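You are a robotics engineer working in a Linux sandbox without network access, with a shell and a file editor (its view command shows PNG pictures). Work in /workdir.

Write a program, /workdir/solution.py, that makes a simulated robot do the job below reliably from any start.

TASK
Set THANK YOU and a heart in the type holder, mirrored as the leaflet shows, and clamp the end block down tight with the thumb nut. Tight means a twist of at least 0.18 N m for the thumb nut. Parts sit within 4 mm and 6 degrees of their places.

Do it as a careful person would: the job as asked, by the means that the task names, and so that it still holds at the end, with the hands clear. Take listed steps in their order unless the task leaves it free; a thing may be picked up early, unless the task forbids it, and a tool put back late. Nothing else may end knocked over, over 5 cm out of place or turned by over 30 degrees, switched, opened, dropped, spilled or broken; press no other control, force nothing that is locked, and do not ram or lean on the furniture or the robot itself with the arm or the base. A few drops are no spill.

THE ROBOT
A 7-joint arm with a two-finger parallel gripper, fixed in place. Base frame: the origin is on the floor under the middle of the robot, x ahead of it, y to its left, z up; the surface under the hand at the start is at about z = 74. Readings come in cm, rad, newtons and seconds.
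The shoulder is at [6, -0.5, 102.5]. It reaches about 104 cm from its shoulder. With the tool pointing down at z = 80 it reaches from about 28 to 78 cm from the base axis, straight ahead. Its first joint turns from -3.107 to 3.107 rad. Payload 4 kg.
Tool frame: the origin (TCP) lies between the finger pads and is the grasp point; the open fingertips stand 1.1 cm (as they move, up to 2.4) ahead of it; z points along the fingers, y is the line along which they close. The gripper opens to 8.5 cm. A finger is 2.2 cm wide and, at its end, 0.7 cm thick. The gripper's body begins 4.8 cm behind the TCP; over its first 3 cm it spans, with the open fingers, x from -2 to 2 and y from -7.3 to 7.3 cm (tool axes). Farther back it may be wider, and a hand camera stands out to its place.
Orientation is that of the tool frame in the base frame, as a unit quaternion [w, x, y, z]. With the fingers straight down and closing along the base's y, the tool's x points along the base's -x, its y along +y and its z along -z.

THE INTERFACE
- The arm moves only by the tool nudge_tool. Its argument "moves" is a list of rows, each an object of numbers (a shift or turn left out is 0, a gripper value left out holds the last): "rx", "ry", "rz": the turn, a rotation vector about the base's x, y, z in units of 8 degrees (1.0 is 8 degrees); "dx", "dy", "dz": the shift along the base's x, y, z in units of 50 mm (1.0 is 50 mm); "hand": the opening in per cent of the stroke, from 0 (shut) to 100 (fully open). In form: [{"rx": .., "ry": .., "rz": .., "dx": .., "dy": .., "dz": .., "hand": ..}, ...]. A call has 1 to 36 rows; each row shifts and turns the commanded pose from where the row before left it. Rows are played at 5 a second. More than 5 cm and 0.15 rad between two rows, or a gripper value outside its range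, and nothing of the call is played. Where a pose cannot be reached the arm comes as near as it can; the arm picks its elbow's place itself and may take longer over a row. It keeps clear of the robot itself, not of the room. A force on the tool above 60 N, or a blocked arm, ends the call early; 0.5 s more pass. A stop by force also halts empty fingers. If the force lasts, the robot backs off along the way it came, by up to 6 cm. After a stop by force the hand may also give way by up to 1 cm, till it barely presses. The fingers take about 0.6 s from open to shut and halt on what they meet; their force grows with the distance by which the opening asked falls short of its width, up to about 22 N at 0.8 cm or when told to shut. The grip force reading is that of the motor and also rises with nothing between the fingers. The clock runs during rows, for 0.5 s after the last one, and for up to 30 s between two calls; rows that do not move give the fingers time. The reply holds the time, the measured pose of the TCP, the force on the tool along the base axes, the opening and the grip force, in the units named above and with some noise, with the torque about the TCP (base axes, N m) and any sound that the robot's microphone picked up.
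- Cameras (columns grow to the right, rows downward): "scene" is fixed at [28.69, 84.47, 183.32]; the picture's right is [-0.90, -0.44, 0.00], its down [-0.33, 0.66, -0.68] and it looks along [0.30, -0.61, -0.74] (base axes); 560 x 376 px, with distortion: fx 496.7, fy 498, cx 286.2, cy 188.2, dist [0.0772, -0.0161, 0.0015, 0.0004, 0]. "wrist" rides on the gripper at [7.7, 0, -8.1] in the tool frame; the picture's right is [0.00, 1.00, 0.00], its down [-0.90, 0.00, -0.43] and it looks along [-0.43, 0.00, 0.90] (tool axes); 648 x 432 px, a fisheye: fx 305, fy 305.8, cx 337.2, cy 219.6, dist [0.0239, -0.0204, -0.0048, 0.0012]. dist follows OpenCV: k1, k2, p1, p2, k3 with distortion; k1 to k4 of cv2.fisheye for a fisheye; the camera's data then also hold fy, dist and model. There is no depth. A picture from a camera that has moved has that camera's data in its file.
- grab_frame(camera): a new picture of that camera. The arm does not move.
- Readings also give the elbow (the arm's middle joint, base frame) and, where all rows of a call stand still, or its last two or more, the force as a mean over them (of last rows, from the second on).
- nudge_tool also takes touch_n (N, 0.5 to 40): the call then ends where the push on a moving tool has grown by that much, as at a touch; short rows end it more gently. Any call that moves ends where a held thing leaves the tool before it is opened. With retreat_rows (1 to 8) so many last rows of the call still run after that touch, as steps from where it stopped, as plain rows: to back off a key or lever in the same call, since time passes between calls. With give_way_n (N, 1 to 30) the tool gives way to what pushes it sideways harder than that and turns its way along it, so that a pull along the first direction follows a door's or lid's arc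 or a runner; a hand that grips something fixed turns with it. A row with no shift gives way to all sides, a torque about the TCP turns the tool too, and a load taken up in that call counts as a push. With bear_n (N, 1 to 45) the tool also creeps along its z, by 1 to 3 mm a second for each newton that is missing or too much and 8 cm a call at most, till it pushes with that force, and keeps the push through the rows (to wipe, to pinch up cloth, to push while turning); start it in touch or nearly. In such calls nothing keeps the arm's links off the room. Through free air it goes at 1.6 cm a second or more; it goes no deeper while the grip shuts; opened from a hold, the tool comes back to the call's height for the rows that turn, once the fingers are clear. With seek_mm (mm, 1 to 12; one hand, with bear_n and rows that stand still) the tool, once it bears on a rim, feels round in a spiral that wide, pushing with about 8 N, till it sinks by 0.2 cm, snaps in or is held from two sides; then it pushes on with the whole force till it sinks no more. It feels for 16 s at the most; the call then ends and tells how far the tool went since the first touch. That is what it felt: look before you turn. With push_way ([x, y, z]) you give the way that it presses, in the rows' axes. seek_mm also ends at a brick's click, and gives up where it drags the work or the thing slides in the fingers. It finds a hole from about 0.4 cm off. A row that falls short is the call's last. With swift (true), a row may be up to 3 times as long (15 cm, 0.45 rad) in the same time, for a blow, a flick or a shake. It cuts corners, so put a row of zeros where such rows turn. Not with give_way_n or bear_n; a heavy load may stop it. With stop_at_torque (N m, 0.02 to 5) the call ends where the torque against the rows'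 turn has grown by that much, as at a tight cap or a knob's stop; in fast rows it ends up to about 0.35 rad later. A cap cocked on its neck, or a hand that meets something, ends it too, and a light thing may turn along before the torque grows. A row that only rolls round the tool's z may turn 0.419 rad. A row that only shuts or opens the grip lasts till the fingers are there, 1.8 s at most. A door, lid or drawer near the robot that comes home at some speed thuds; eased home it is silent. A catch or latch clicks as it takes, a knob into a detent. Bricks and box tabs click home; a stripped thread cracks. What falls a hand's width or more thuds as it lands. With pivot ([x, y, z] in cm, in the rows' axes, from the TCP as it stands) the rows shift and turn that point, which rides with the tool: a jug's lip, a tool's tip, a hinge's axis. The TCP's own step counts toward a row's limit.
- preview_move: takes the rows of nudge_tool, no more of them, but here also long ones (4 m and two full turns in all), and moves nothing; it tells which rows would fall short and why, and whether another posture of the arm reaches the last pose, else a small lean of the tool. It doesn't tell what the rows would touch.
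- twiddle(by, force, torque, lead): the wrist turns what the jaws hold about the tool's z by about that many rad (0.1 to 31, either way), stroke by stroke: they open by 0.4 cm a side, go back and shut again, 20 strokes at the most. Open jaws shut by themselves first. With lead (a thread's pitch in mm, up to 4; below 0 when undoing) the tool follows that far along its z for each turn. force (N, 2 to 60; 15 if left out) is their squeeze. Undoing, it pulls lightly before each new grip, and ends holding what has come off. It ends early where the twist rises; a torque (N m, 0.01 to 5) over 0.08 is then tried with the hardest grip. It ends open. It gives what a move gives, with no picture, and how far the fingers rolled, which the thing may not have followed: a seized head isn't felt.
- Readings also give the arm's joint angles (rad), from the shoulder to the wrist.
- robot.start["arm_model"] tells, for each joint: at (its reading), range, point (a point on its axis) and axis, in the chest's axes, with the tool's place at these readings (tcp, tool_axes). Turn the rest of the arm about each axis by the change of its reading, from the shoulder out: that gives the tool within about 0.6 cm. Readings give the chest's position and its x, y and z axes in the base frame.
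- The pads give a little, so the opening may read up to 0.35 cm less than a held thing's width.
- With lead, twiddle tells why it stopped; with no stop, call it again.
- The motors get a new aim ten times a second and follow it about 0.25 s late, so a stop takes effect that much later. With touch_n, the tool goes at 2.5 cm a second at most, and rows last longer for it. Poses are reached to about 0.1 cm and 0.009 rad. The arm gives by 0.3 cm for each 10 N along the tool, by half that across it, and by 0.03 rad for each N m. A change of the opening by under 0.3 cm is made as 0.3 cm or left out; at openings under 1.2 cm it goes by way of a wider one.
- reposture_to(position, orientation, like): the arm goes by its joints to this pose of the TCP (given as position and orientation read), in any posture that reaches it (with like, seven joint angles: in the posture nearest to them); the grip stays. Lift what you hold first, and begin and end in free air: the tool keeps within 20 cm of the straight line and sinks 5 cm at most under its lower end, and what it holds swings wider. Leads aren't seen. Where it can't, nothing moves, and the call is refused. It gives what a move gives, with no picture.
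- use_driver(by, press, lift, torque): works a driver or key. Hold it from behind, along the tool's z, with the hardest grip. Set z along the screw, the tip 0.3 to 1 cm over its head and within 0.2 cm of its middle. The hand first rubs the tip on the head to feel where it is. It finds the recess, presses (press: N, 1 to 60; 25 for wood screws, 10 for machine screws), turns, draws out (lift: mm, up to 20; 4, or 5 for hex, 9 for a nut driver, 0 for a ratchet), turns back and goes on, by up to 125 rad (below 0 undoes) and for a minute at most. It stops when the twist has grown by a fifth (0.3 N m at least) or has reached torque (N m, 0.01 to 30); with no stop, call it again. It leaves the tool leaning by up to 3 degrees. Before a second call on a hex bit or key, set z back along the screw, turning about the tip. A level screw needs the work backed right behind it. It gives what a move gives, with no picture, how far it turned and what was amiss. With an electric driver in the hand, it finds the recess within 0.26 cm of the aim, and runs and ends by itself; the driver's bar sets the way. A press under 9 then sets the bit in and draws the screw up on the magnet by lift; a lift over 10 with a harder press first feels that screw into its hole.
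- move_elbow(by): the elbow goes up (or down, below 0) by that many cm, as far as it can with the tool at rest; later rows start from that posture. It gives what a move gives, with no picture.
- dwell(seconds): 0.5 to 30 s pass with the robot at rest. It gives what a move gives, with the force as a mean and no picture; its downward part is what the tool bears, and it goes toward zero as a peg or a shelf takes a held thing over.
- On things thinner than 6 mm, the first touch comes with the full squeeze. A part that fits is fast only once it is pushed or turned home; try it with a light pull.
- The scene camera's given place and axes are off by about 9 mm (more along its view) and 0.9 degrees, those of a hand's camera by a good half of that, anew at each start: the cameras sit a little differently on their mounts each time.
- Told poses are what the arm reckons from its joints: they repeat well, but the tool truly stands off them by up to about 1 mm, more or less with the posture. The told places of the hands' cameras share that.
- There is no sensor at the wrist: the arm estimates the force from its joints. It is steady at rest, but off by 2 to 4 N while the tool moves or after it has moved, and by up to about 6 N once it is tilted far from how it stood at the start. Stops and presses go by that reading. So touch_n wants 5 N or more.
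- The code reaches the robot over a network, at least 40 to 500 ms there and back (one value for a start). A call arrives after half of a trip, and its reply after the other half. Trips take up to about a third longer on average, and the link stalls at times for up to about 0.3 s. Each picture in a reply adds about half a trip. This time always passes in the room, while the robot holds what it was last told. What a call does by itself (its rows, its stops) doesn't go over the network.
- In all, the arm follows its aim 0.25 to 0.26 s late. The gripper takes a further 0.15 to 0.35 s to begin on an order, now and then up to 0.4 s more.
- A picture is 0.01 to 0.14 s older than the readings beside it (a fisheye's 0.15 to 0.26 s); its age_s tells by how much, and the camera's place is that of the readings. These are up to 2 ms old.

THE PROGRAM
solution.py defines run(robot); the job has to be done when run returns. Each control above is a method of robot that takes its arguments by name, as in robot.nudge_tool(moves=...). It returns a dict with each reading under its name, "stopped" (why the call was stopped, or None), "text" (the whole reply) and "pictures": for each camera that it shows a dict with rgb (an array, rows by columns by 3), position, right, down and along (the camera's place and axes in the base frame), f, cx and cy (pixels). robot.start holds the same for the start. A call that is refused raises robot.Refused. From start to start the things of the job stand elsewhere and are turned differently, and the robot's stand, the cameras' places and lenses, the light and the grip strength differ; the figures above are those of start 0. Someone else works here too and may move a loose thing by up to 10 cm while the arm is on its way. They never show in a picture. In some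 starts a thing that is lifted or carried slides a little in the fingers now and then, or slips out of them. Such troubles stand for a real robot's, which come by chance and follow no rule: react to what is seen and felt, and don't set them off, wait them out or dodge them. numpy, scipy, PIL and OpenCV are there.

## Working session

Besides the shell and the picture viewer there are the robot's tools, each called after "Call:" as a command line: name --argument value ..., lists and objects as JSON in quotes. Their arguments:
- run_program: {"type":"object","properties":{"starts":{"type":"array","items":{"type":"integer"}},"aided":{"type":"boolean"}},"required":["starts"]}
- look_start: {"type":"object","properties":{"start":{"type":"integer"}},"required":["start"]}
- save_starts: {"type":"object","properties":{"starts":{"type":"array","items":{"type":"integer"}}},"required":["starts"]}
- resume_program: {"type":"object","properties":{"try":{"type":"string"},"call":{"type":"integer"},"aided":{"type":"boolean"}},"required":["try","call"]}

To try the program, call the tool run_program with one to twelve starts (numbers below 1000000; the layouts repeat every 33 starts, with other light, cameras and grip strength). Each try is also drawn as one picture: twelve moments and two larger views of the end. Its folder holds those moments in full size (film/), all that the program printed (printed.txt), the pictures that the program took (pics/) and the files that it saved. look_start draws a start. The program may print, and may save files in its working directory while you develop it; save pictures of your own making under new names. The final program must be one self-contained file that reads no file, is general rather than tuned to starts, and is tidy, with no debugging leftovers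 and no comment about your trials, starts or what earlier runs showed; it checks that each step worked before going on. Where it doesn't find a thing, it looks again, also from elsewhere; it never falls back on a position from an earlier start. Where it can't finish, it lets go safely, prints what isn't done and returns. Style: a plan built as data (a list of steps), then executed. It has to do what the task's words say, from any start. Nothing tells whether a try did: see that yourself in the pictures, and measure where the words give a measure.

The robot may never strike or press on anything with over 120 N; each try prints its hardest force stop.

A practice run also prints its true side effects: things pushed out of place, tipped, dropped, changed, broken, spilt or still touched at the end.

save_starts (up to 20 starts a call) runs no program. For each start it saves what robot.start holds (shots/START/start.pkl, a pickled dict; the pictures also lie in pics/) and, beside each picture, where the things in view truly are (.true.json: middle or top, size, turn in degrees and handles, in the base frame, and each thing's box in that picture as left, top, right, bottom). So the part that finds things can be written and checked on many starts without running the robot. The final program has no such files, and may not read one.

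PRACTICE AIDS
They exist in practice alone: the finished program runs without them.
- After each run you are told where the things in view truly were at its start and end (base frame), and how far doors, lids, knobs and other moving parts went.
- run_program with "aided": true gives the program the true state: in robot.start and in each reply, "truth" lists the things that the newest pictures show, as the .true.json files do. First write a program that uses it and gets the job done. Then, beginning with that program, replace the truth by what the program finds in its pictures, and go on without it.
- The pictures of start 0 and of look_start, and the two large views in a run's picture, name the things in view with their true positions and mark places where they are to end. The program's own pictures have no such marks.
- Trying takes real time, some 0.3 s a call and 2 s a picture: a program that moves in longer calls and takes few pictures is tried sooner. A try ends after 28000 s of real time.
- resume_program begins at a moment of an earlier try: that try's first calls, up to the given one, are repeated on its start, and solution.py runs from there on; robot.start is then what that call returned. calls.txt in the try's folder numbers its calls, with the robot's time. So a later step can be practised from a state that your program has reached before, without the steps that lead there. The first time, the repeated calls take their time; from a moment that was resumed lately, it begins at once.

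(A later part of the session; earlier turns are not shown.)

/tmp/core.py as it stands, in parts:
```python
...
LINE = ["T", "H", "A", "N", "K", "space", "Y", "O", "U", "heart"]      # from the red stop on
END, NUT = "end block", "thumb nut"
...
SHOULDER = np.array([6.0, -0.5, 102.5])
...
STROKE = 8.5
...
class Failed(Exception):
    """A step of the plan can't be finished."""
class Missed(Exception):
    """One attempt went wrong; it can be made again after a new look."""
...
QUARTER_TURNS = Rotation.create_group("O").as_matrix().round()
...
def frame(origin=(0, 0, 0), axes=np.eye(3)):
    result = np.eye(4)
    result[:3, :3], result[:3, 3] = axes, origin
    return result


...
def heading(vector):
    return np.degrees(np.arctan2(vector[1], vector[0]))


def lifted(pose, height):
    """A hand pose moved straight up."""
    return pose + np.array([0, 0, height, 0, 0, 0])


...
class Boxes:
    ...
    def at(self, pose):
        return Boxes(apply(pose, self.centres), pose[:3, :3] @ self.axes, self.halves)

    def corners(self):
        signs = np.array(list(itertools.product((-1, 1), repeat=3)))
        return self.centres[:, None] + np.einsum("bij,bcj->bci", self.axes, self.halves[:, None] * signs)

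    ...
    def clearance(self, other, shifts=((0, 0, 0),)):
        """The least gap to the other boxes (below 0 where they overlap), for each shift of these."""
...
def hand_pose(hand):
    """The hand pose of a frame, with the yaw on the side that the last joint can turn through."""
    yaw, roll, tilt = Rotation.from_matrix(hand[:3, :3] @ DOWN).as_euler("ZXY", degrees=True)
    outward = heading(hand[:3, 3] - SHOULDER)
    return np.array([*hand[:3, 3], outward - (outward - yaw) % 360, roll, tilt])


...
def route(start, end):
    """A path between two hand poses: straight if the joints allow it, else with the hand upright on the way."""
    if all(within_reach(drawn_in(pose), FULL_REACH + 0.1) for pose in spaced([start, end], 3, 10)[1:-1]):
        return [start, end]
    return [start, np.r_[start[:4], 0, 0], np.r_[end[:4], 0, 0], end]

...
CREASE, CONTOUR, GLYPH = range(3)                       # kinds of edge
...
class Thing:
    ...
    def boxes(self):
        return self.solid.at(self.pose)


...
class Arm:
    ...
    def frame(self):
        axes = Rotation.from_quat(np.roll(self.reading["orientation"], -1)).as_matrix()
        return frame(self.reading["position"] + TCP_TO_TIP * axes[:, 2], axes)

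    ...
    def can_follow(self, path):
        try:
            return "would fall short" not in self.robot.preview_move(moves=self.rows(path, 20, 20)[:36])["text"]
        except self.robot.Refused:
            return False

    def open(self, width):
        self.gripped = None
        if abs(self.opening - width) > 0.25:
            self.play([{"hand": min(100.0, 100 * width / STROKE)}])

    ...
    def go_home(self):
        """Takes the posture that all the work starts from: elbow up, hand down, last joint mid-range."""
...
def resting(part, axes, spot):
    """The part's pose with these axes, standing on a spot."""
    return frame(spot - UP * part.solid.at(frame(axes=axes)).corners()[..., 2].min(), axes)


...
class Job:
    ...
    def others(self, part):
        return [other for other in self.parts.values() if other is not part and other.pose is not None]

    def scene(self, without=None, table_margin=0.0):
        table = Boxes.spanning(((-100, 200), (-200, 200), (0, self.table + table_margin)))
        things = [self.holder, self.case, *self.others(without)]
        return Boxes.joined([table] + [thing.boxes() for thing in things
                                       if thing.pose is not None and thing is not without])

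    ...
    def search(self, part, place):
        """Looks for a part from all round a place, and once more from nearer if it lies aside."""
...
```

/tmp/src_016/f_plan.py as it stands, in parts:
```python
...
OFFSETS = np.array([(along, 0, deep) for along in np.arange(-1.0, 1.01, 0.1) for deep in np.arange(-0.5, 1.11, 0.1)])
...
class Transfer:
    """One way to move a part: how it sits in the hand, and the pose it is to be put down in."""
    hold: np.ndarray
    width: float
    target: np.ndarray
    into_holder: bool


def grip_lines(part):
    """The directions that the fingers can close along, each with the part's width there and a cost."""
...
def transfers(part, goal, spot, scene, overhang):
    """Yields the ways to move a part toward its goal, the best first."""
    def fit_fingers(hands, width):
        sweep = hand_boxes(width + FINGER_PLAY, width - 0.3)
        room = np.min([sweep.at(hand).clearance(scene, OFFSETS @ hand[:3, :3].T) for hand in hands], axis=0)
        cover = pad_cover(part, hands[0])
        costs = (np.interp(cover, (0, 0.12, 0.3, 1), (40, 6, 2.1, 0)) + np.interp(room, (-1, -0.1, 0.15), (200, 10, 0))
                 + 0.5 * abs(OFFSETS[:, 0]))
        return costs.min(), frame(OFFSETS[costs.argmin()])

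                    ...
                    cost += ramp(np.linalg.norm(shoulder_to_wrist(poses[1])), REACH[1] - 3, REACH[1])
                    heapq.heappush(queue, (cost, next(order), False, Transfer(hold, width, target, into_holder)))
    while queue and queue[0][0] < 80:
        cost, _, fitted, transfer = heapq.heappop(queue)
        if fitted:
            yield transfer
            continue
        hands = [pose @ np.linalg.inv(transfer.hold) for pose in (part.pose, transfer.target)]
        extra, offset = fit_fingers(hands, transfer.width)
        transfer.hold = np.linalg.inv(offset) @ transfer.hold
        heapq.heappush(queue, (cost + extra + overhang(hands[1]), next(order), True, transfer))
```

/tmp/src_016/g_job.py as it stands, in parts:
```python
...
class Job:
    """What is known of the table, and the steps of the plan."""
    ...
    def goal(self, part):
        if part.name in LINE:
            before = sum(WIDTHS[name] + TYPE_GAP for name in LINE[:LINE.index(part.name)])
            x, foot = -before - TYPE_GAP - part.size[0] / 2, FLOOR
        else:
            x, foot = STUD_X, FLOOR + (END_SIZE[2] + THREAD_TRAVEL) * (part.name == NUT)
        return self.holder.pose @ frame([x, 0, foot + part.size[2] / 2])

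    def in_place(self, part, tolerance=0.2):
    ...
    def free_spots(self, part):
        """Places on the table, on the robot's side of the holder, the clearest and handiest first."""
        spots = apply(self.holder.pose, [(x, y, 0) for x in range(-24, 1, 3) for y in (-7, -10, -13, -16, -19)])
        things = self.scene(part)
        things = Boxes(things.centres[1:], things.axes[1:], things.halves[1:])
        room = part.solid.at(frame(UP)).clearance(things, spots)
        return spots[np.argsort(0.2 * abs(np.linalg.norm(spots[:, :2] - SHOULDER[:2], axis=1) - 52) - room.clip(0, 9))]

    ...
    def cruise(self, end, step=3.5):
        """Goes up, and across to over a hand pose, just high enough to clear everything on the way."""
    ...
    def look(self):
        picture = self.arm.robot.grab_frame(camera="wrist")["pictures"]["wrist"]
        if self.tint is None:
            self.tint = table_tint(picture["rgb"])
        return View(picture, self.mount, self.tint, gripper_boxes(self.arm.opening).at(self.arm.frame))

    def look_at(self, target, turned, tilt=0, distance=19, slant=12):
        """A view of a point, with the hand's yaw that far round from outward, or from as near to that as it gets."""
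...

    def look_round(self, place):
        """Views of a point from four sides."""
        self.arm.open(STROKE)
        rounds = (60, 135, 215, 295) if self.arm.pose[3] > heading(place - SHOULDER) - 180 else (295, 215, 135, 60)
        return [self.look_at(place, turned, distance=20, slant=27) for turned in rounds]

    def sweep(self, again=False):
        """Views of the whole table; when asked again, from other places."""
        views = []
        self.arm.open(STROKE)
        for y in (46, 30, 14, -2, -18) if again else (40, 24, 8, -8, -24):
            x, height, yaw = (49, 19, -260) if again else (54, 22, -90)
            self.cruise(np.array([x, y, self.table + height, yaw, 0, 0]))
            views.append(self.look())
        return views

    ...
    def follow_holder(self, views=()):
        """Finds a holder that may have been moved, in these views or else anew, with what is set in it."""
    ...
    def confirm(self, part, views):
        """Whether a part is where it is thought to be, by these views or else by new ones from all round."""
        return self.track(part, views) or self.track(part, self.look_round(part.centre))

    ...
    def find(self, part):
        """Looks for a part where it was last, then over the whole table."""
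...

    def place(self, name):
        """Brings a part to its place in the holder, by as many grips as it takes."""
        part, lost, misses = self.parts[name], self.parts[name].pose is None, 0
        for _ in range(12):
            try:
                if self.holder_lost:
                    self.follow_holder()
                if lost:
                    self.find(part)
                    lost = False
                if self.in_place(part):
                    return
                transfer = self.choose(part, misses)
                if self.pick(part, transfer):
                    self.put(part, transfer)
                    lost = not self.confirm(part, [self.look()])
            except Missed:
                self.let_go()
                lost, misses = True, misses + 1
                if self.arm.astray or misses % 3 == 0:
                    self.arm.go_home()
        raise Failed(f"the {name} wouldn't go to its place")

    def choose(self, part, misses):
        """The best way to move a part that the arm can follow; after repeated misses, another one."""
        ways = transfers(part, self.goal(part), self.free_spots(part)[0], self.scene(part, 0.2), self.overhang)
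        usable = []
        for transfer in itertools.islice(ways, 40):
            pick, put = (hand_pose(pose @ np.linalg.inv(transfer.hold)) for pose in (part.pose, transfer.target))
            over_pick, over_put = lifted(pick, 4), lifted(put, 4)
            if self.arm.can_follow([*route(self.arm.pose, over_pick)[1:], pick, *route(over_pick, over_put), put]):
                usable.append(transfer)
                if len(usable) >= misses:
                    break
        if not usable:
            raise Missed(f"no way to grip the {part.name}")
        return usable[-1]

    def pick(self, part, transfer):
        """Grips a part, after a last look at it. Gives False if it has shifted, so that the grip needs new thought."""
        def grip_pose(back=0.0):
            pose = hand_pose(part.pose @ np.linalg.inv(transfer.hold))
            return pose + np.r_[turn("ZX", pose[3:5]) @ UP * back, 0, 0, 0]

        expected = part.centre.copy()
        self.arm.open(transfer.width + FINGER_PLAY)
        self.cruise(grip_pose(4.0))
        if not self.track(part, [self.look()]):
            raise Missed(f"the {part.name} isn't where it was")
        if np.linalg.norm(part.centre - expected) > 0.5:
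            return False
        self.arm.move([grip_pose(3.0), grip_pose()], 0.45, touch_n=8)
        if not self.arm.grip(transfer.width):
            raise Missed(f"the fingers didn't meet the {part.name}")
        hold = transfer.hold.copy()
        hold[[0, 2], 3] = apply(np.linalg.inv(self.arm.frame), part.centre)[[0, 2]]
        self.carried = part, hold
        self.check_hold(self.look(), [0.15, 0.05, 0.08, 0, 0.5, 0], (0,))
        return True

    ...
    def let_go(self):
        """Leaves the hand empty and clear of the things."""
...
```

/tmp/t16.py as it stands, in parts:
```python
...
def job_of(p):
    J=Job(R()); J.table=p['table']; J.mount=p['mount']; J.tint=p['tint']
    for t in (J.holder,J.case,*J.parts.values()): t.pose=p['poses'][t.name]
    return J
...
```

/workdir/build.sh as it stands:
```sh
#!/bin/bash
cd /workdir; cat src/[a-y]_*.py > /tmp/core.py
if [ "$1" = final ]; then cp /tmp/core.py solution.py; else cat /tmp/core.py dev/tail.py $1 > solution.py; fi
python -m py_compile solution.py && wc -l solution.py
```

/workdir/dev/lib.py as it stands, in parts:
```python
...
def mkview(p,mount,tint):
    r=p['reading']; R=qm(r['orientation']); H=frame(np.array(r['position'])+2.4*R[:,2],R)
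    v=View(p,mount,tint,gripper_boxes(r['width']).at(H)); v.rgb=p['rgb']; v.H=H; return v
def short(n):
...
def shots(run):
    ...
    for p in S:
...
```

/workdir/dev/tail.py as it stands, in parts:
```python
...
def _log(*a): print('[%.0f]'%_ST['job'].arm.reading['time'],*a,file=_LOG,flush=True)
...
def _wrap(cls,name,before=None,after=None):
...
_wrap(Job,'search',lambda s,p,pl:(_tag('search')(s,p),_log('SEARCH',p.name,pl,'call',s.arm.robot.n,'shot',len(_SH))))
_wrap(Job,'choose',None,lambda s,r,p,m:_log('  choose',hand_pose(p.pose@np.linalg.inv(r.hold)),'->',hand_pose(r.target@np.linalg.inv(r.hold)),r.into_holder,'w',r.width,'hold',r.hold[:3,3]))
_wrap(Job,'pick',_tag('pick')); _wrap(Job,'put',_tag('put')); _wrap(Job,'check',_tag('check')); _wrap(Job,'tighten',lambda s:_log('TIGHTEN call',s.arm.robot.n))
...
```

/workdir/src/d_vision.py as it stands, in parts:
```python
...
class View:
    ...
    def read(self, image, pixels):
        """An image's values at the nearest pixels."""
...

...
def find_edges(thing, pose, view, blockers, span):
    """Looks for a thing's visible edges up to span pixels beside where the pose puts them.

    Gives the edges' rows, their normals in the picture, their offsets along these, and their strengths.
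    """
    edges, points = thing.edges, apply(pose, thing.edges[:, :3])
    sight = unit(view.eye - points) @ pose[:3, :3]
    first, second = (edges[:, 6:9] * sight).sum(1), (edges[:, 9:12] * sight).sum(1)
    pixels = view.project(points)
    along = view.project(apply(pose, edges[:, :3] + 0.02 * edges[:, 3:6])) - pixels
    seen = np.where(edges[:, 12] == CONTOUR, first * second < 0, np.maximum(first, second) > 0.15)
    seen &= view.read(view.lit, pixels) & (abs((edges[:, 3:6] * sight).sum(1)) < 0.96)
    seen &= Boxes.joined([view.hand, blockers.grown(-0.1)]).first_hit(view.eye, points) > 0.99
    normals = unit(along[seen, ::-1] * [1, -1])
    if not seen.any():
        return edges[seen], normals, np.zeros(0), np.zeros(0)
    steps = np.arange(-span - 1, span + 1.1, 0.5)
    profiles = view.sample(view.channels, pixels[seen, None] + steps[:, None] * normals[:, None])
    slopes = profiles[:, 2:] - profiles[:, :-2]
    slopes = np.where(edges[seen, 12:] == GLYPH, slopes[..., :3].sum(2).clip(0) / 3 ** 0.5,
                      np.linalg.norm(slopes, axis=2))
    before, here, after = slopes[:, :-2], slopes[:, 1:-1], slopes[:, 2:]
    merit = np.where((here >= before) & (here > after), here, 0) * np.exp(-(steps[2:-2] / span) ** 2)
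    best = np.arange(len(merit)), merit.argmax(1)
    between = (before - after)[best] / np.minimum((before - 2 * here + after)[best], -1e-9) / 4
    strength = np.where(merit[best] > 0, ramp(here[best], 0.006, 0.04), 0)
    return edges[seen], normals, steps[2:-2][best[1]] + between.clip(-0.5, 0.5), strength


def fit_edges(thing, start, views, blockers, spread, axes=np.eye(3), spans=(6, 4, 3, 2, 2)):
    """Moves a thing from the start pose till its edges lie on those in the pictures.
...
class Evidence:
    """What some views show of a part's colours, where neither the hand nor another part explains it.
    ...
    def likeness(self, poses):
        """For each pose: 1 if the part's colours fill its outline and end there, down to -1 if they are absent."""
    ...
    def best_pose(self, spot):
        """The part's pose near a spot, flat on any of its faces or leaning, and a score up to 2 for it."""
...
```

```bash
cd /workdir && python - <<'E'
p='src/d_vision.py'; s=open(p).read()
s=s.replace('''    seen = np.where(edges[:, 12] == CONTOUR, first * second < 0, np.maximum(first, second) > 0.15)
''','''    facing = np.maximum(first, second) > np.where(edges[:, 12] == GLYPH, 0.4, 0.15)
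    seen = np.where(edges[:, 12] == CONTOUR, first * second < 0, facing)
''')
open(p,'w').write(s)
E
cat > /tmp/t36.py <<'E'
exec(open('/tmp/t16.py').read().split("if __name__")[0])
run,names=sys.argv[1],sys.argv[2].split(','); N=int(sys.argv[3])
S=shots(run); i=0
while i<len(S):
    p=S[i]
    if p['tag'].startswith('search') and p['tag'][7:] in names:
        n=p['tag'][7:]; J=job_of(p); V=[mkview(q,J.mount,J.tint) for q in S[i:i+N]]; part=J.parts[n]
        t=[t for q in S[i:i+N] for t in q['truth'] if short(t['name'])==n][-1]; i+=N
        c=np.array(t['centre']); sc=J.scene(part); ev=Evidence(part,V,J.others(part),sc); s,best=ev.best_pose(c)
        res=[]
        for q in QUARTER_TURNS:
            pose=best@frame(axes=q); foot=np.r_[best[:2,3],part.solid.at(best).corners()[...,2].min()]
            pose=resting(part,pose[:3,:3],foot); pose,sup=fit_edges(part,pose,V,sc,[0.3,0.3,0,0,0,10],spans=(5,3,2,2)); lk=ev.likeness(pose[None])[0]
            res.append((sup+lk,sup,lk,pose[:3,2].round(0).astype(int).tolist(),round(heading(pose[:,2]))))
        res.sort(reverse=True)
        print(n,'true t',t['tilt'],'best %.2f'%s,best[2,:3].round(1),' | '.join('%.2f+%.2f %s'%(r[1],r[2],'up' if r[3][2]>0 else 'down' if r[3][2]<0 else 'side%d'%r[4]) for r in res[:6]))
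    else: i+=1
E
OMP_NUM_THREADS=1 python /tmp/t36.py 017_start72 A,O 4
```

```text
A true t 90 best 1.60 [-0.  0. -1.] 0.64+0.87 down | 0.64+0.87 down | 0.48+0.74 side46 | 0.48+0.73 side46 | 0.48+0.72 side136 | 0.53+0.67 side46
A true t 90 best 1.50 [ 0. -0. -1.] 0.69+0.78 down | 0.69+0.77 down | 0.54+0.62 side46 | 0.49+0.66 side-137 | 0.54+0.61 side-134 | 0.54+0.60 side46
A true t 90 best 1.40 [-0. -1. -0.] 0.71+0.61 side-138 | 0.71+0.61 side42 | 0.71+0.60 side-138 | 0.71+0.58 side42 | 0.71+0.54 side132 | 0.71+0.54 side-48
A true t 90 best 1.34 [0. 1. 0.] 0.62+0.63 side135 | 0.63+0.62 side-135 | 0.63+0.62 side-135 | 0.62+0.61 side135 | 0.62+0.53 side45 | 0.62+0.51 side-45
O true t 90 best 1.57 [ 0.  1. -0.] 0.61+0.87 side15 | 0.61+0.87 side15 | 0.73+0.70 side16 | 0.73+0.70 side16 | 0.61+0.70 side-75 | 0.67+0.64 side-163
O true t 90 best 1.51 [-0. -0. -1.] 0.68+0.78 down | 0.68+0.77 down | 0.55+0.71 side-164 | 0.55+0.71 side-164 | 0.55+0.70 side16 | 0.62+0.62 side-164
O true t 90 best 1.57 [-1.  0. -0.] 0.76+0.73 side-136 | 0.76+0.73 side-136 | 0.76+0.69 side44 | 0.76+0.68 side44 | 0.53+0.84 down | 0.53+0.83 down
O true t 90 best 1.59 [-1. -0. -0.] 0.78+0.73 side-137 | 0.78+0.72 side-137 | 0.78+0.68 side43 | 0.78+0.67 side43 | 0.51+0.83 side-138 | 0.51+0.83 side-138
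O true t 90 best 1.57 [ 1.  0. -0.] 0.77+0.72 side-137 | 0.77+0.71 side-137 | 0.77+0.67 side43 | 0.77+0.66 side43 | 0.50+0.79 down | 0.50+0.79 down
O true t 90 best 1.58 [-0.  1. -0.] 0.81+0.68 side-47 | 0.81+0.68 side-47 | 0.81+0.68 side-137 | 0.81+0.68 side-137 | 0.80+0.66 side133 | 0.80+0.66 side133
```

```bash
cd /workdir && python - <<'E'
p='src/g_job.py'; s=open(p).read()
a=s.index("    def look_round(self, place):"); b=s.index("    def sweep(self")
s=s[:a]+'''    def look_round(self, place):
        """Views of a point from above and, low enough to show a block's sides, from all round."""
        self.arm.open(STROKE)
        rounds = [(45, -20), (135, -20), (180, 10), (225, -20), (315, -20)]
        order = 1 if self.arm.pose[3] > heading(place - SHOULDER) - 180 else -1
        return [self.look_at(place, turned, tilt, distance=19, slant=27) for turned, tilt in rounds[::order]]

'''+s[b:]
a=s.index("    def place(self, name):"); b=s.index("    def pick(self, part, transfer):")
s=s[:a]+'''    def place(self, name):
        """Brings a part to its place in the holder, by as many grips as it takes."""
        part, misses = self.parts[name], 0
        lost = [part] if part.pose is None else []
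        for _ in range(24):
            moved = part
            try:
                if self.holder_lost:
                    self.follow_holder()
                while lost:
                    self.find(lost[-1])
                    lost.pop()
                if self.in_place(part):
                    return
                moved, transfer = self.next_move(part, misses)
                if self.pick(moved, transfer):
                    self.put(moved, transfer)
                    lost = [] if self.confirm(moved, [self.look()]) else [moved]
            except Missed:
                self.let_go()
                lost, misses = lost or [moved], misses + 1
                if self.arm.astray or misses % 3 == 0:
                    self.arm.go_home()
        raise Failed(f"the {name} wouldn't go to its place")

    def next_move(self, part, misses):
        """What to move next, and how: the part itself, or first a waiting block that leaves the fingers no room."""
        transfer = self.choose(part, misses)
        if transfer is None or transfer.cramped:
            gaps = {other: part.boxes().clearance(other.boxes())[0] for other in self.others(part)
                    if other.name in LINE and not self.in_place(other, 0.4)}
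            for other in sorted(gaps, key=gaps.get):
                aside = gaps[other] < 1.6 and self.choose(other, misses, aside=True)
                if aside and not (aside.cramped and transfer):
                    return other, aside
        if transfer is None:
            raise Missed(f"no way to grip the {part.name}")
        return part, transfer

    def choose(self, part, misses, aside=False):
        """The best way to move a part that the arm can follow, if any; after repeated misses, another one."""
        ways = transfers(part, self.goal(part), self.free_spots(part)[0], self.scene(part, 0.2), self.overhang)
        usable = []
        for transfer in itertools.islice((way for way in ways if not (aside and way.into_holder)), 40):
            pick, put = (hand_pose(pose @ np.linalg.inv(transfer.hold)) for pose in (part.pose, transfer.target))
            over_pick, over_put = lifted(pick, 4), lifted(put, 4)
            if self.arm.can_follow([*route(self.arm.pose, over_pick)[1:], pick, *route(over_pick, over_put), put]):
                usable.append(transfer)
                if len(usable) >= misses:
                    break
        return usable[-1] if usable else None

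'''+s[b:]
open(p,'w').write(s)

p='src/f_plan.py'; s=open(p).read()
s=s.replace('''    into_holder: bool

''','''    into_holder: bool
    cramped: bool = False   # whether the fingers would touch other things

''')
s=s.replace("        return costs.min(), frame(OFFSETS[costs.argmin()])","        return costs.min(), frame(OFFSETS[costs.argmin()]), room[costs.argmin()] < -0.1")
s=s.replace("        extra, offset = fit_fingers(hands, transfer.width)","        extra, offset, transfer.cramped = fit_fingers(hands, transfer.width)")
open(p,'w').write(s)

p='dev/tail.py'; s=open(p).read()
s=s.replace("_wrap(Job,'choose',None,lambda s,r,p,m:_log('  choose',hand_pose(p.pose@np.linalg.inv(r.hold)),'->',hand_pose(r.target@np.linalg.inv(r.hold)),r.into_holder,'w',r.width,'hold',r.hold[:3,3]))",
"_wrap(Job,'next_move',None,lambda s,q,p,m:(lambda p,r:_log('  choose',p.name,hand_pose(p.pose@np.linalg.inv(r.hold)),'->',hand_pose(r.target@np.linalg.inv(r.hold)),r.into_holder,'w',r.width,'cramped' if r.cramped else '','hold',r.hold[:3,3]))(*q))")
open(p,'w').write(s)
E
cat > /tmp/t37.py <<'E'
exec(open('/tmp/t16.py').read().split("if __name__")[0])
for run,n in (('017_start71','H'),('017_start81','T')):
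    S=shots(run); i=[i for i,p in enumerate(S) if p['tag'].startswith('search')][4]
    J=job_of(S[i]); J.arm.can_follow=lambda p:True; J.arm.pose=np.array([55,0,85,-90,0,0.]); part=J.parts[n]
    print(run,{o.name:round(part.boxes().clearance(o.boxes())[0],2) for o in J.others(part) if np.linalg.norm(o.centre-part.centre)<5})
    for k in range(8):
        if J.in_place(part): print('done'); break
        m,t=J.next_move(part,1); print('  ',m.name,hand_pose(m.pose@np.linalg.inv(t.hold)),t.target[:3,3],t.into_holder,t.width,t.cramped); m.pose=t.target
E
python /tmp/t37.py
```

```text
017_start71 {'A': np.float64(0.1), 'N': np.float64(0.27), 'Y': np.float64(0.88), 'V': np.float64(0.91)}
   A [  55.26   -2.53   74.88 -191.64    0.      0.  ] [44.01 24.91 75.03] False 2.0 False
   H [ 51.66  -3.09  74.93 -65.17   0.     0.  ] [53.01 24.92 74.93] False 2.4 False
   H [  52.78   25.34   75.35 -241.6     0.     60.  ] [63.01  9.34 76.23] True 2.4 False
done
017_start81 {'A': np.float64(0.07), 'K': np.float64(1.16), 'O': np.float64(0.18), 'V': np.float64(0.92)}
   A [  61.77   -4.81   74.87 -192.71    0.      0.  ] [43.94 30.89 75.02] False 2.0 False
   T [  64.81   -6.77   74.77 -139.34    0.      0.  ] [49.97  9.9  74.77] False 2.4 False
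   T [  49.98    9.84   75.34 -256.69    0.     60.  ] [49.97  9.9  75.02] False 2.4 False
   T [ 49.85  10.38  74.97 -76.69   0.     0.  ] [62.97  7.67 76.22] True 2.4 False
done
```

```bash
cd /workdir && python - <<'E'
p='src/g_job.py'; s=open(p).read()
s=s.replace("        lost = [part] if part.pose is None else []\n","        lost = part if part.pose is None else None\n")
s=s.replace('''                while lost:
                    self.find(lost[-1])
                    lost.pop()
''','''                if lost:
                    self.find(lost)
                    lost = None
''')
s=s.replace("lost = [] if self.confirm(moved, [self.look()]) else [moved]","lost = None if self.confirm(moved, [self.look()]) else moved")
s=s.replace("lost, misses = lost or [moved], misses + 1","lost, misses = lost or moved, misses + 1")
open(p,'w').write(s)
E
cat > dev/drop.py <<'E'

# ---- fault injection for practice: lets some parts fall on the way
_NAMES=['T','H','A','O','heart']
PLAN=PLAN[:2]+[('set '+n,'place',(n,)) for n in _NAMES]+[('check','check',(_NAMES,))]+[('set '+n,'place',(n,)) for n in (END,NUT)]
_DR={'rng':None,'todo':_NAMES+['A',END,NUT]}
_put0=Job.put
def _put_drop(self,part,transfer):
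    if _DR['rng'] is None: _DR['rng']=np.random.default_rng(int(abs(self.mount[0])*1e6))
    rng=_DR['rng']
    if part.name in _DR['todo'] and transfer.into_holder:
        _DR['todo'].remove(part.name)
        end=hand_pose(transfer.target@np.linalg.inv(self.carried[1])); start=self.arm.pose
        mid=start+(end-start)*(rng.uniform(0.03,0.35) if part.name in 'TH' else rng.uniform(0.3,1.0)); mid[2]=self.table+rng.uniform(5,6.5); mid[5]=min(45,mid[5]+rng.uniform(5,40))
        self.cruise(mid,1.3)
        self.arm.open(self.arm.opening+1.0)
        _log('DROP',part.name,self.arm.pose)
        raise Missed('test drop')
    return _put0(self,part,transfer)
Job.put=_put_drop
E
./build.sh dev/drop.py
```

```text
1579 solution.py
```

Call:
run_program --starts '[71,72,73,74,81,83,86,92]' --aided true

```text
start 71: the program ran to its end; ended at 1253 s after 641 calls; force stops 0; side effects: none; picture: runs/018_start71/film.png
truly, at the start (base frame, cm): letter t block middle [56.1, -16.8, 75.7], turned -102.0 degrees; letter h block middle [48.2, -10.5, 75.7], turned -102.0 degrees; letter a block middle [54.5, -2.4, 75.7], turned -102.0 degrees; letter n block middle [50.1, -1.5, 75.7], turned -102.0 degrees; letter k block middle [58.0, -7.8, 75.7], turned -102.0 degrees; blank space block middle [51.7, -15.9, 75.4], turned -102.0 degrees; letter y block middle [49.2, -6.0, 75.7], turned -102.0 degrees; letter o block middle [58.9, -3.3, 75.7], turned -102.0 degrees; letter u block middle [52.6, -11.4, 75.7], turned -102.0 degrees; heart type block middle [55.2, -21.3, 75.7], turned -102.0 degrees; end block middle [50.6, 17.0, 74.8], turned -62.0 degrees; thumb nut middle [51.0, 32.9, 74.8], turned 96.0 degrees; type holder middle [63.0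, 17.2, 76.0], turned -90.0 degrees
truly, at the end (base frame, cm): letter t block middle [63.0, 7.7, 76.4], turned -90.0 degrees; letter h block middle [63.0, 9.3, 76.4], turned 90.0 degrees; letter a block middle [63.0, 11.3, 76.4], turned -91.0 degrees; letter n block middle [50.1, -1.3, 75.7], turned -100.0 degrees; letter k block middle [58.0, -7.8, 75.7], turned -102.0 degrees; blank space block middle [51.7, -15.9, 75.4], turned -102.0 degrees; letter y block middle [49.0, -6.0, 75.7], turned -101.0 degrees; letter o block middle [63.0, 19.6, 76.4], turned -90.0 degrees; letter u block middle [52.5, -11.3, 75.7], turned -106.0 degrees; heart type block middle [63.0, 23.5, 76.4], turned -90.0 degrees; end block middle [63.0, 26.4, 76.0], turned -90.0 degrees; thumb nut middle [63.0, 26.4, 78.2], turned -104.0 degrees; type holder middle [63.0, 17.2, 76.0], turned -90.0 degrees; leaflet middle [90.7, 28.3, 87.3], turned -99.0 degrees; letter v block middle [53.6, -6.9, 75.7], turned -102.0 degrees; letter e block middle [57.1, -12.3, 75.7], turned -102.0 degrees
The line is set and the thumb nut is tight.

start 72: the program ran to its end; ended at 1240 s after 865 calls; force stops 0; side effects: none; picture: runs/018_start72/film.png
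truly, at the start (base frame, cm): letter t block middle [60.1, -15.5, 75.7], turned -115.0 degrees; letter h block middle [54.0, -7.5, 75.7], turned -115.0 degrees; letter a block middle [62.0, -1.2, 75.7], turned -115.0 degrees; letter n block middle [57.9, 0.8, 75.7], turned -115.0 degrees; letter k block middle [64.1, -7.2, 75.7], turned -115.0 degrees; blank space block middle [56.0, -13.6, 75.4], turned -115.0 degrees; letter y block middle [55.9, -3.4, 75.7], turned -115.0 degrees; letter o block middle [66.0, -3.1, 75.7], turned -115.0 degrees; letter u block middle [58.0, -9.5, 75.7], turned -115.0 degrees; heart type block middle [58.1, -19.7, 75.7], turned -115.0 degrees; end block middle [51.6, 23.4, 74.8], turned -40.0 degrees; thumb nut middle [71.6, 39.2, 74.8], turned -57.0 degrees; letter v block middle [60.0, -5.3, 75.7], turned -115.0 degrees; letter e block middle [62.1, -11.4, 75.7], turned -115.0 degrees; letter l block middle [54.1, -17.8, 75.7], turned -115.0 degrees; type case middle [58.0, -9.5, 74.4], turned -115.0 degrees
truly, at the end (base frame, cm): letter a block middle [53.2, 32.8, 75.0], turned -35.0 degrees; letter n block middle [57.9, 0.8, 75.7], turned -115.0 degrees; letter k block middle [44.1, 36.0, 75.2], turned -106.0 degrees; blank space block middle [56.0, -13.6, 75.4], turned -115.0 degrees; letter y block middle [56.1, -3.5, 75.7], turned -116.0 degrees; letter u block middle [47.0, 12.0, 75.2], turned -103.0 degrees; heart type block middle [58.1, -19.7, 75.7], turned -115.0 degrees; end block middle [51.6, 23.4, 74.8], turned -40.0 degrees; thumb nut middle [71.6, 39.2, 74.8], turned -57.0 degrees; type holder middle [63.0, 22.2, 76.0], turned -90.0 degrees; leaflet middle [88.0, 13.7, 87.3], turned -86.0 degrees;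 letter v block middle [60.0, -5.3, 75.7], turned -115.0 degrees; type case middle [58.0, -9.5, 74.4], turned -115.0 degrees
Stopped: the A wouldn't go to its place.
Not done: set A; set O; set heart; check; set end block; set thumb nut

start 73: the program ran to its end; ended at 1081 s after 491 calls; force stops 0; side effects: none; picture: runs/018_start73/film.png
truly, at the start (base frame, cm): letter t block middle [70.5, -17.2, 75.7], turned -83.0 degrees; letter h block middle [61.0, -13.6, 75.7], turned -83.0 degrees; letter a block middle [64.4, -4.0, 75.7], turned -83.0 degrees; letter n block middle [60.0, -4.5, 75.7], turned -83.0 degrees; letter k block middle [69.4, -8.0, 75.7], turned -83.0 degrees; blank space block middle [66.0, -17.7, 75.4], turned -83.0 degrees; letter y block middle [60.5, -9.1, 75.7], turned -83.0 degrees; letter o block middle [68.9, -3.5, 75.7], turned -83.0 degrees; letter u block middle [65.5, -13.1, 75.7], turned -83.0 degrees; heart type block middle [71.0, -21.7, 75.7], turned -83.0 degrees; end block middle [54.9, 21.8, 74.8], turned 172.0 degrees; thumb nut middle [76.0, 18.4, 74.8], turned 66.0 degrees; letter l block middle [66.6, -22.3, 75.7], turned -83.0 degrees; type case middle [65.5, -13.1, 74.4], turned -83.0 degrees
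truly, at the end (base frame, cm): letter t block middle [68.0, 7.8, 76.4], turned -91.0 degrees; letter h block middle [68.0, 9.5, 76.4], turned -90.0 degrees; letter a block middle [68.0, 11.4, 76.4], turned -90.0 degrees; letter n block middle [60.0, -4.5, 75.7], turned -83.0 degrees; letter k block middle [69.4, -8.0, 75.7], turned -83.0 degrees; blank space block middle [66.0, -17.7, 75.4], turned -83.0 degrees; letter y block middle [60.4, -8.9, 75.7], turned -83.0 degrees; letter o block middle [68.0, 19.4, 76.4], turned 91.0 degrees; letter u block middle [65.6, -13.3, 75.7], turned -80.0 degrees; heart type block middle [68.0, 23.5, 76.4], turned -90.0 degrees; end block middle [68.0, 26.4, 76.0], turned 90.0 degrees; thumb nut middle [68.0, 26.4, 78.2], turned 25.0 degrees; type holder middle [68.0, 17.2, 76.0], turned -90.0 degrees; leaflet middle [95.5, 5.8, 87.3], turned -80.0 degrees; letter v block middle [65.0, -8.6, 75.7], turned -83.0 degrees; letter e block middle [69.9, -12.4, 75.7], turned -82.0 degrees
The line is set and the thumb nut is tight.

start 74: the program ran to its end; ended at 974 s after 536 calls; force stops 0; side effects: none; picture: runs/018_start74/film.png
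truly, at the start (base frame, cm): letter t block middle [64.2, -7.2, 75.7], turned -106.0 degrees; letter h block middle [56.8, -0.3, 75.7], turned -106.0 degrees; letter a block middle [63.7, 7.3, 75.7], turned -106.0 degrees; letter n block middle [59.3, 8.5, 75.7], turned -106.0 degrees; letter k block middle [66.7, 1.6, 75.7], turned -106.0 degrees; blank space block middle [59.9, -6.0, 75.4], turned -106.0 degrees; letter y block middle [58.1, 4.1, 75.7], turned -106.0 degrees; letter o block middle [68.0, 6.1, 75.7], turned -106.0 degrees; letter u block middle [61.2, -1.6, 75.7], turned -106.0 degrees; heart type block middle [63.0, -11.6, 75.7], turned -106.0 degrees; end block middle [55.8, 38.9, 74.8], turned 98.0 degrees; thumb nut middle [67.7, 54.4, 74.8], turned -170.0 degrees; letter l block middle [58.6, -10.4, 75.7], turned -106.0 degrees; type case middle [61.2, -1.6, 74.4], turned -106.0 degrees; letter e block middle [65.5, -2.8, 75.7], turned -106.0 degrees
truly, at the end (base frame, cm): letter t block middle [68.0, 17.7, 76.4], turned -90.0 degrees; letter h block middle [68.0, 19.4, 76.4], turned -90.0 degrees; letter a block middle [68.0, 21.2, 76.4], turned -90.0 degrees; letter n block middle [52.2, 23.0, 75.2], turned -93.0 degrees; letter k block middle [66.8, 1.7, 75.7], turned -106.0 degrees; blank space block middle [59.9, -6.0, 75.4], turned -106.0 degrees; letter y block middle [58.1, 4.1, 75.7], turned -107.0 degrees; letter o block middle [68.0, 29.6, 76.4], turned 90.0 degrees; letter u block middle [61.2, -1.6, 75.7], turned -106.0 degrees; heart type block middle [68.0, 33.4, 76.4], turned -90.0 degrees; end block middle [67.9, 36.4, 76.0], turned -90.0 degrees; thumb nut middle [68.0, 36.4, 78.2], turned -25.0 degrees; type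 holder middle [68.0, 27.2, 76.0], turned -90.0 degrees; leaflet middle [90.1, 16.1, 87.3], turned -106.0 degrees; letter v block middle [62.4, 2.6, 75.7], turned -104.0 degrees; type case middle [61.2, -1.6, 74.4], turned -106.0 degrees
The line is set and the thumb nut is tight.

start 81: the program ran to its end; ended at 1701 s after 748 calls; force stops 0; side effects: none; picture: runs/018_start81/film.png
truly, at the start (base frame, cm): letter t block middle [64.0, -19.5, 75.7], turned -102.0 degrees; letter h block middle [56.2, -13.0, 75.7], turned -102.0 degrees; letter a block middle [62.6, -5.0, 75.7], turned -102.0 degrees; letter n block middle [58.2, -4.0, 75.7], turned -102.0 degrees; letter k block middle [66.0, -10.5, 75.7], turned -102.0 degrees; blank space block middle [59.6, -18.5, 75.4], turned -102.0 degrees; letter y block middle [57.2, -8.5, 75.7], turned -102.0 degrees; letter o block middle [67.0, -6.0, 75.7], turned -102.0 degrees; letter u block middle [60.6, -14.0, 75.7], turned -102.0 degrees; heart type block middle [63.0, -23.9, 75.7], turned -102.0 degrees; end block middle [52.6, 22.4, 74.8], turned 24.0 degrees; thumb nut middle [69.5, 31.1, 74.8], turned -73.0 degrees; type holder middle [63.0, 17.2, 76.0], turned -90.0 degrees
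truly, at the end (base frame, cm): letter t block middle [63.0, 7.7, 76.4], turned -90.0 degrees; letter h block middle [63.0, 9.4, 76.4], turned -90.0 degrees; letter a block middle [63.0, 11.3, 76.4], turned -90.0 degrees; letter n block middle [58.2, -4.0, 75.7], turned -102.0 degrees; letter k block middle [66.0, -10.5, 75.7], turned -102.0 degrees; blank space block middle [59.6, -18.5, 75.4], turned -102.0 degrees; letter y block middle [57.2, -8.6, 75.7], turned -102.0 degrees; letter o block middle [63.0, 19.6, 76.4], turned -90.0 degrees; letter u block middle [60.6, -14.0, 75.7], turned -102.0 degrees; heart type block middle [63.0, 23.3, 76.4], turned -90.0 degrees; end block middle [63.0, 26.4, 76.0], turned 91.0 degrees; thumb nut middle [63.0, 26.4, 78.2], turned 174.0 degrees; type holder middle [63.0, 17.2, 76.0], turned -90.0 degrees; leaflet middle [90.4, 10.4, 87.3], turned -91.0 degrees; letter v block middle [61.6, -9.5, 75.7], turned -102.0 degrees; type case middle [60.6, -14.0, 74.4], turned -102.0 degrees
The line is set and the thumb nut is tight.

start 83: the program ran to its end; ended at 1439 s after 780 calls; force stops 0; side effects: none; picture: runs/018_start83/film.png
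truly, at the start (base frame, cm): letter t block middle [75.3, -19.6, 75.7], turned -112.0 degrees; letter h block middle [68.6, -12.0, 75.7], turned -112.0 degrees; letter a block middle [76.2, -5.1, 75.7], turned -112.0 degrees; letter n block middle [72.0, -3.5, 75.7], turned -112.0 degrees; letter k block middle [78.7, -11.1, 75.7], turned -112.0 degrees; blank space block middle [71.1, -17.9, 75.4], turned -112.0 degrees; letter y block middle [70.3, -7.7, 75.7], turned -112.0 degrees; letter o block middle [80.4, -6.8, 75.7], turned -112.0 degrees; letter u block middle [72.8, -13.7, 75.7], turned -112.0 degrees; heart type block middle [73.5, -23.9, 75.7], turned -112.0 degrees; end block middle [79.4, 37.3, 74.8], turned -54.0 degrees; thumb nut middle [84.2, 43.2, 74.8], turned 134.0 degrees
truly, at the end (base frame, cm): letter t block middle [73.0, 7.7, 76.4], turned 90.0 degrees; letter h block middle [73.0, 9.4, 76.4], turned -90.0 degrees; letter a block middle [73.0, 11.4, 76.4], turned -90.0 degrees; letter n block middle [72.1, -3.3, 75.7], turned -112.0 degrees; letter k block middle [78.7, -11.1, 75.7], turned -112.0 degrees; blank space block middle [70.8, -18.0, 75.4], turned -101.0 degrees; letter y block middle [70.3, -7.9, 75.7], turned -112.0 degrees; letter o block middle [73.0, 19.5, 76.4], turned -90.0 degrees; letter u block middle [72.8, -13.7, 75.7], turned -112.0 degrees; heart type block middle [73.0, 23.5, 76.4], turned -91.0 degrees; end block middle [73.0, 26.5, 76.0], turned 90.0 degrees; thumb nut middle [73.0, 26.4, 78.2], turned -100.0 degrees; type holder middle [73.0, 17.2, 76.0], turned -90.0 degrees; leaflet middle [100.8, 11.9, 87.3], turned -81.0 degrees; letter v block middle [74.5, -9.4, 75.7], turned -112.0 degrees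; type case middle [72.8, -13.7, 74.4], turned -112.0 degrees
The line is set and the thumb nut is tight.

start 86: the program ran to its end; ended at 983 s after 532 calls; force stops 0; side effects: none; picture: runs/018_start86/film.png
truly, at the start (base frame, cm): letter t block middle [67.3, -3.5, 75.7], turned -61.0 degrees; letter h block middle [57.2, -3.9, 75.7], turned -61.0 degrees; letter a block middle [56.6, 6.4, 75.7], turned -61.0 degrees; letter n block middle [52.7, 4.2, 75.7], turned -61.0 degrees; letter k block middle [62.8, 4.5, 75.7], turned -61.0 degrees; blank space block middle [63.4, -5.7, 75.4], turned -61.0 degrees; letter y block middle [55.0, 0.2, 75.7], turned -61.0 degrees; letter o block middle [60.6, 8.6, 75.7], turned -61.0 degrees; letter u block middle [61.1, -1.7, 75.7], turned -61.0 degrees; heart type block middle [69.6, -7.5, 75.7], turned -61.0 degrees; end block middle [84.2, 32.3, 74.8], turned 107.0 degrees; thumb nut middle [78.8, 57.8, 74.8], turned 10.0 degrees; letter l block middle [65.6, -9.7, 75.7], turned -61.0 degrees; letter v block middle [58.9, 2.3, 75.7], turned -61.0 degrees; type case middle [61.1, -1.7, 74.4], turned -61.0 degrees; letter e block middle [65.1, 0.5, 75.7], turned -61.0 degrees
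truly, at the end (base frame, cm): letter t block middle [73.0, 17.7, 76.4], turned -89.0 degrees; letter h block middle [73.0, 19.4, 76.4], turned 91.0 degrees; letter a block middle [73.0, 21.3, 76.4], turned -90.0 degrees; letter n block middle [52.7, 4.2, 75.7], turned -61.0 degrees; letter k block middle [62.8, 4.5, 75.7], turned -61.0 degrees; blank space block middle [63.4, -5.7, 75.4], turned -61.0 degrees; letter y block middle [55.0, 0.2, 75.7], turned -61.0 degrees; letter o block middle [73.0, 29.5, 76.4], turned -90.0 degrees; letter u block middle [61.3, -1.8, 75.7], turned -58.0 degrees; heart type block middle [73.0, 33.5, 76.4], turned -91.0 degrees; end block middle [73.0, 36.4, 76.0], turned 90.0 degrees; thumb nut middle [73.0, 36.4, 78.2], turned 165.0 degrees; type holder middle [73.0, 27.2, 76.0], turned -90.0 degrees; leaflet middle [101.7, 23.5, 87.3], turned -83.0 degrees; letter v block middle [58.7, 2.7, 75.7], turned -69.0 degrees; letter e block middle [65.1, 0.5, 75.7], turned -61.0 degrees
The line is set and the thumb nut is tight.

start 92: the program ran to its end; ended at 1241 s after 564 calls; force stops 0; side effects: none; picture: runs/018_start92/film.png
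truly, at the start (base frame, cm): letter t block middle [56.9, -9.0, 75.7], turned -108.0 degrees; letter h block middle [49.8, -1.8, 75.7], turned -108.0 degrees; letter a block middle [56.9, 5.6, 75.7], turned -108.0 degrees; letter n block middle [52.6, 6.9, 75.7], turned -108.0 degrees; letter k block middle [59.7, -0.2, 75.7], turned -108.0 degrees; blank space block middle [52.6, -7.6, 75.4], turned -108.0 degrees; letter y block middle [51.2, 2.6, 75.7], turned -108.0 degrees; letter o block middle [61.1, 4.2, 75.7], turned -108.0 degrees; letter u block middle [54.0, -3.2, 75.7], turned -108.0 degrees; heart type block middle [55.5, -13.3, 75.7], turned -108.0 degrees; end block middle [45.1, 18.1, 74.8], turned 27.0 degrees; thumb nut middle [71.0, 34.2, 74.8], turned 75.0 degrees; letter l block middle [51.2, -12.0, 75.7], turned -108.0 degrees; letter v block middle [55.4, 1.2, 75.7], turned -108.0 degrees; type case middle [54.0, -3.2, 74.4], turned -108.0 degrees; letter e block middle [58.3, -4.6, 75.7], turned -108.0 degrees
truly, at the end (base frame, cm): letter t block middle [63.0, 17.7, 76.4], turned -90.0 degrees; letter h block middle [63.0, 19.4, 76.4], turned -90.0 degrees; letter a block middle [63.0, 21.4, 76.4], turned -88.0 degrees; letter n block middle [45.2, 30.5, 75.2], turned -108.0 degrees; letter k block middle [59.7, -0.2, 75.7], turned -108.0 degrees; blank space block middle [52.6, -7.6, 75.4], turned -108.0 degrees; letter y block middle [51.1, 2.5, 75.7], turned -109.0 degrees; letter o block middle [63.0, 29.4, 76.4], turned 90.0 degrees; letter u block middle [54.0, -3.2, 75.7], turned -108.0 degrees; heart type block middle [63.0, 33.5, 76.4], turned -90.0 degrees; end block middle [63.0, 36.4, 76.0], turned -90.0 degrees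; thumb nut middle [63.0, 36.4, 78.2], turned -172.0 degrees; type holder middle [63.0, 27.2, 76.0], turned -90.0 degrees; leaflet middle [89.0, 39.0, 87.3], turned -75.0 degrees; letter v block middle [55.4, 1.1, 75.7], turned -107.0 degrees; type case middle [54.0, -3.2, 74.4], turned -108.0 degrees
The line is set and the thumb nut is tight.
```

```bash
cd /workdir && cat > /tmp/t38.py <<'E'
import glob,re,sys,numpy as np
for f in sorted(glob.glob(f'runs/{sys.argv[1]}*/log.txt')):
    out=[];on=False
    for l in open(f):
        if 'DROP' in l: on=True; out.append('|')
        if 'PLACE' in l: on=False
        m=re.search(r'spot (.+?) (True|False) \[(.*?)\] y(\S+) up\[(.*?)\] TRUE \[(.*?)\] y(\S+) t(\S+)',l)
        if m and on:
            up=np.array(m[5].split(),float); t=round(np.degrees(np.arccos(np.clip(up[2],-1,1)))); d=np.linalg.norm((np.array(m[3].split(),float)-np.array(m[6].split(','),float))[:2])
            s=f"{m[1][:3]}{'' if m[2]=='True' else '(no)'}:{t}"+(f"/{m[8]}" if abs(t-float(m[8]))>6 else '')+(f"(d{d:.1f})" if d>0.4 else '')
            if out[-1]!=s: out.append(s)
        if on and 'choose' in l: out.append('>' if 'True' in l else 'r')
        if on and 'RAISE' in l: out.append('!'+re.sub(r'the \S+ ','',l.split('Missed')[-1].strip())[:11].replace(' ','_'))
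    print(f[14:16],*out)
E
python /tmp/t38.py 018; grep -E "track T|spot T" runs/018_start83/log.txt | cut -c1-140 | head -8
```

```text
71 | T:180 r r > | H:90 r r > | A:154/90 r !stopped_in_ A:89 r r > | A:180/90 r r A:90 r r > | O:120 r r > | hea:90 r r > | end:0/180 end:180 > | thu:91 r >
72 | T:180/90 r r r r T:90 r > | H:90 r > | A:0 > | A:88 r !stopped_in_ A:91 r !stopped_in_ A:91 r !stopped_in_ A:152/90 r !stopped_in_ A:91 r !stopped_in_ A:91 r !stopped_in_ A:89 r !stopped_in_ A:150/90 r !stopped_in_ A:90 r !stopped_in_ A:92 r !stopped_in_ A:89 r !stopped_in_ A:91 r !stopped_in_ A:90 r !stopped_in_ A:90 r r r r r r r r r ![1238]_RAIS
73 | T:0 > | H:180 r r > | A:90 r > | A:180 r r > | O:90 r > | hea:0 > | thu:0 > !a_part_left thu:0 >
74 | T:0 > !a_part_left T:0 > | H:0 r > !stopped_in_ H:0 > | A:90 r r > | A:0 > | O:30 > | hea:64 r !a_part_left hea:150 hea:152 r r hea:90 r > | end:180 > | thu:90 >
81 | T:90 r r > | H:180/33(d7.7) r !a_part_left H:180 r r > !a_part_left H:90 r r > | A:0 > | A:0 > | O:180/90 r O:0 > | hea:172/90 hea:180/90 r r > !isn't_where hea:90 r > O:0 | end:180 end:0/180 > | thu(no):22/90(d24.6) thu:90 r >
83 | T:90 r !stopped_in_ T:90 r > | H:14 > | A:0 > | A:0 > | O:180/90 r r r r > O:180/90 r r > | hea:90 r > O:180/90 | end:0 >
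86 | T:0 > | H:0 > | A:90 r > | A:30 r > | O:0 > | hea:90 r !stopped_in_ hea:90 r r > !isn't_where hea:0 > O:0 | end:180/0 > | thu:180 r >
92 | T:90 > !a_part_left T:0 | H:0 r !a_part_left N:0 > | A:90 r > | A:90 r > | O:90 r r > !isn't_where O:90 r r > | end:180/0 > !a_part_left end:180/0 > | thu:27 thu:31 >
[98]   track T True sup 0.88 lk 0.92 [ 75.21 -19.54  75.47] y-111.8 up[0. 0. 1.] TRUE [75.3, -19.6, 75.7] y-112.0 t0
[128]   spot T True [ 74.71 -18.64  75.22] y26.1 up[-1. -0. -0.] TRUE [74.7, -18.8, 75.3] y-167.0 t90
[137]   track T True sup 0.83 lk 0.37 [ 74.69 -18.71  75.22] y26.2 up[-1. -0. -0.] TRUE [74.7, -18.8, 75.3] y-167.0 t90
[160]   spot T True [ 74.73 -18.63  75.22] y-32.8 up[ 1.  0. -0.] TRUE [74.7, -18.7, 75.3] y-166.0 t90
[176]   track T True sup 0.75 lk 0.27 [ 74.74 -18.7   75.22] y-33.1 up[ 1.  0. -0.] TRUE [74.7, -18.7, 75.3] y-166.0 t90
[200]   track T True sup 0.70 lk 0.59 [56.89  9.93 74.97] y131.6 up[ 0. -0.  1.] TRUE [56.9, 9.9, 75.2] y-48.0 t0
[203]   track T True sup 0.72 lk 0.84 [56.87  9.94 74.97] y131.3 up[ 0. -0.  1.] TRUE [56.9, 9.9, 75.2] y-48.0 t0
[225]   track T True sup 0.71 lk 0.77 [72.94  7.72 76.17] y-90.1 up[0. 0. 1.] TRUE [73.0, 7.7, 76.4] y90.0 t0
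```

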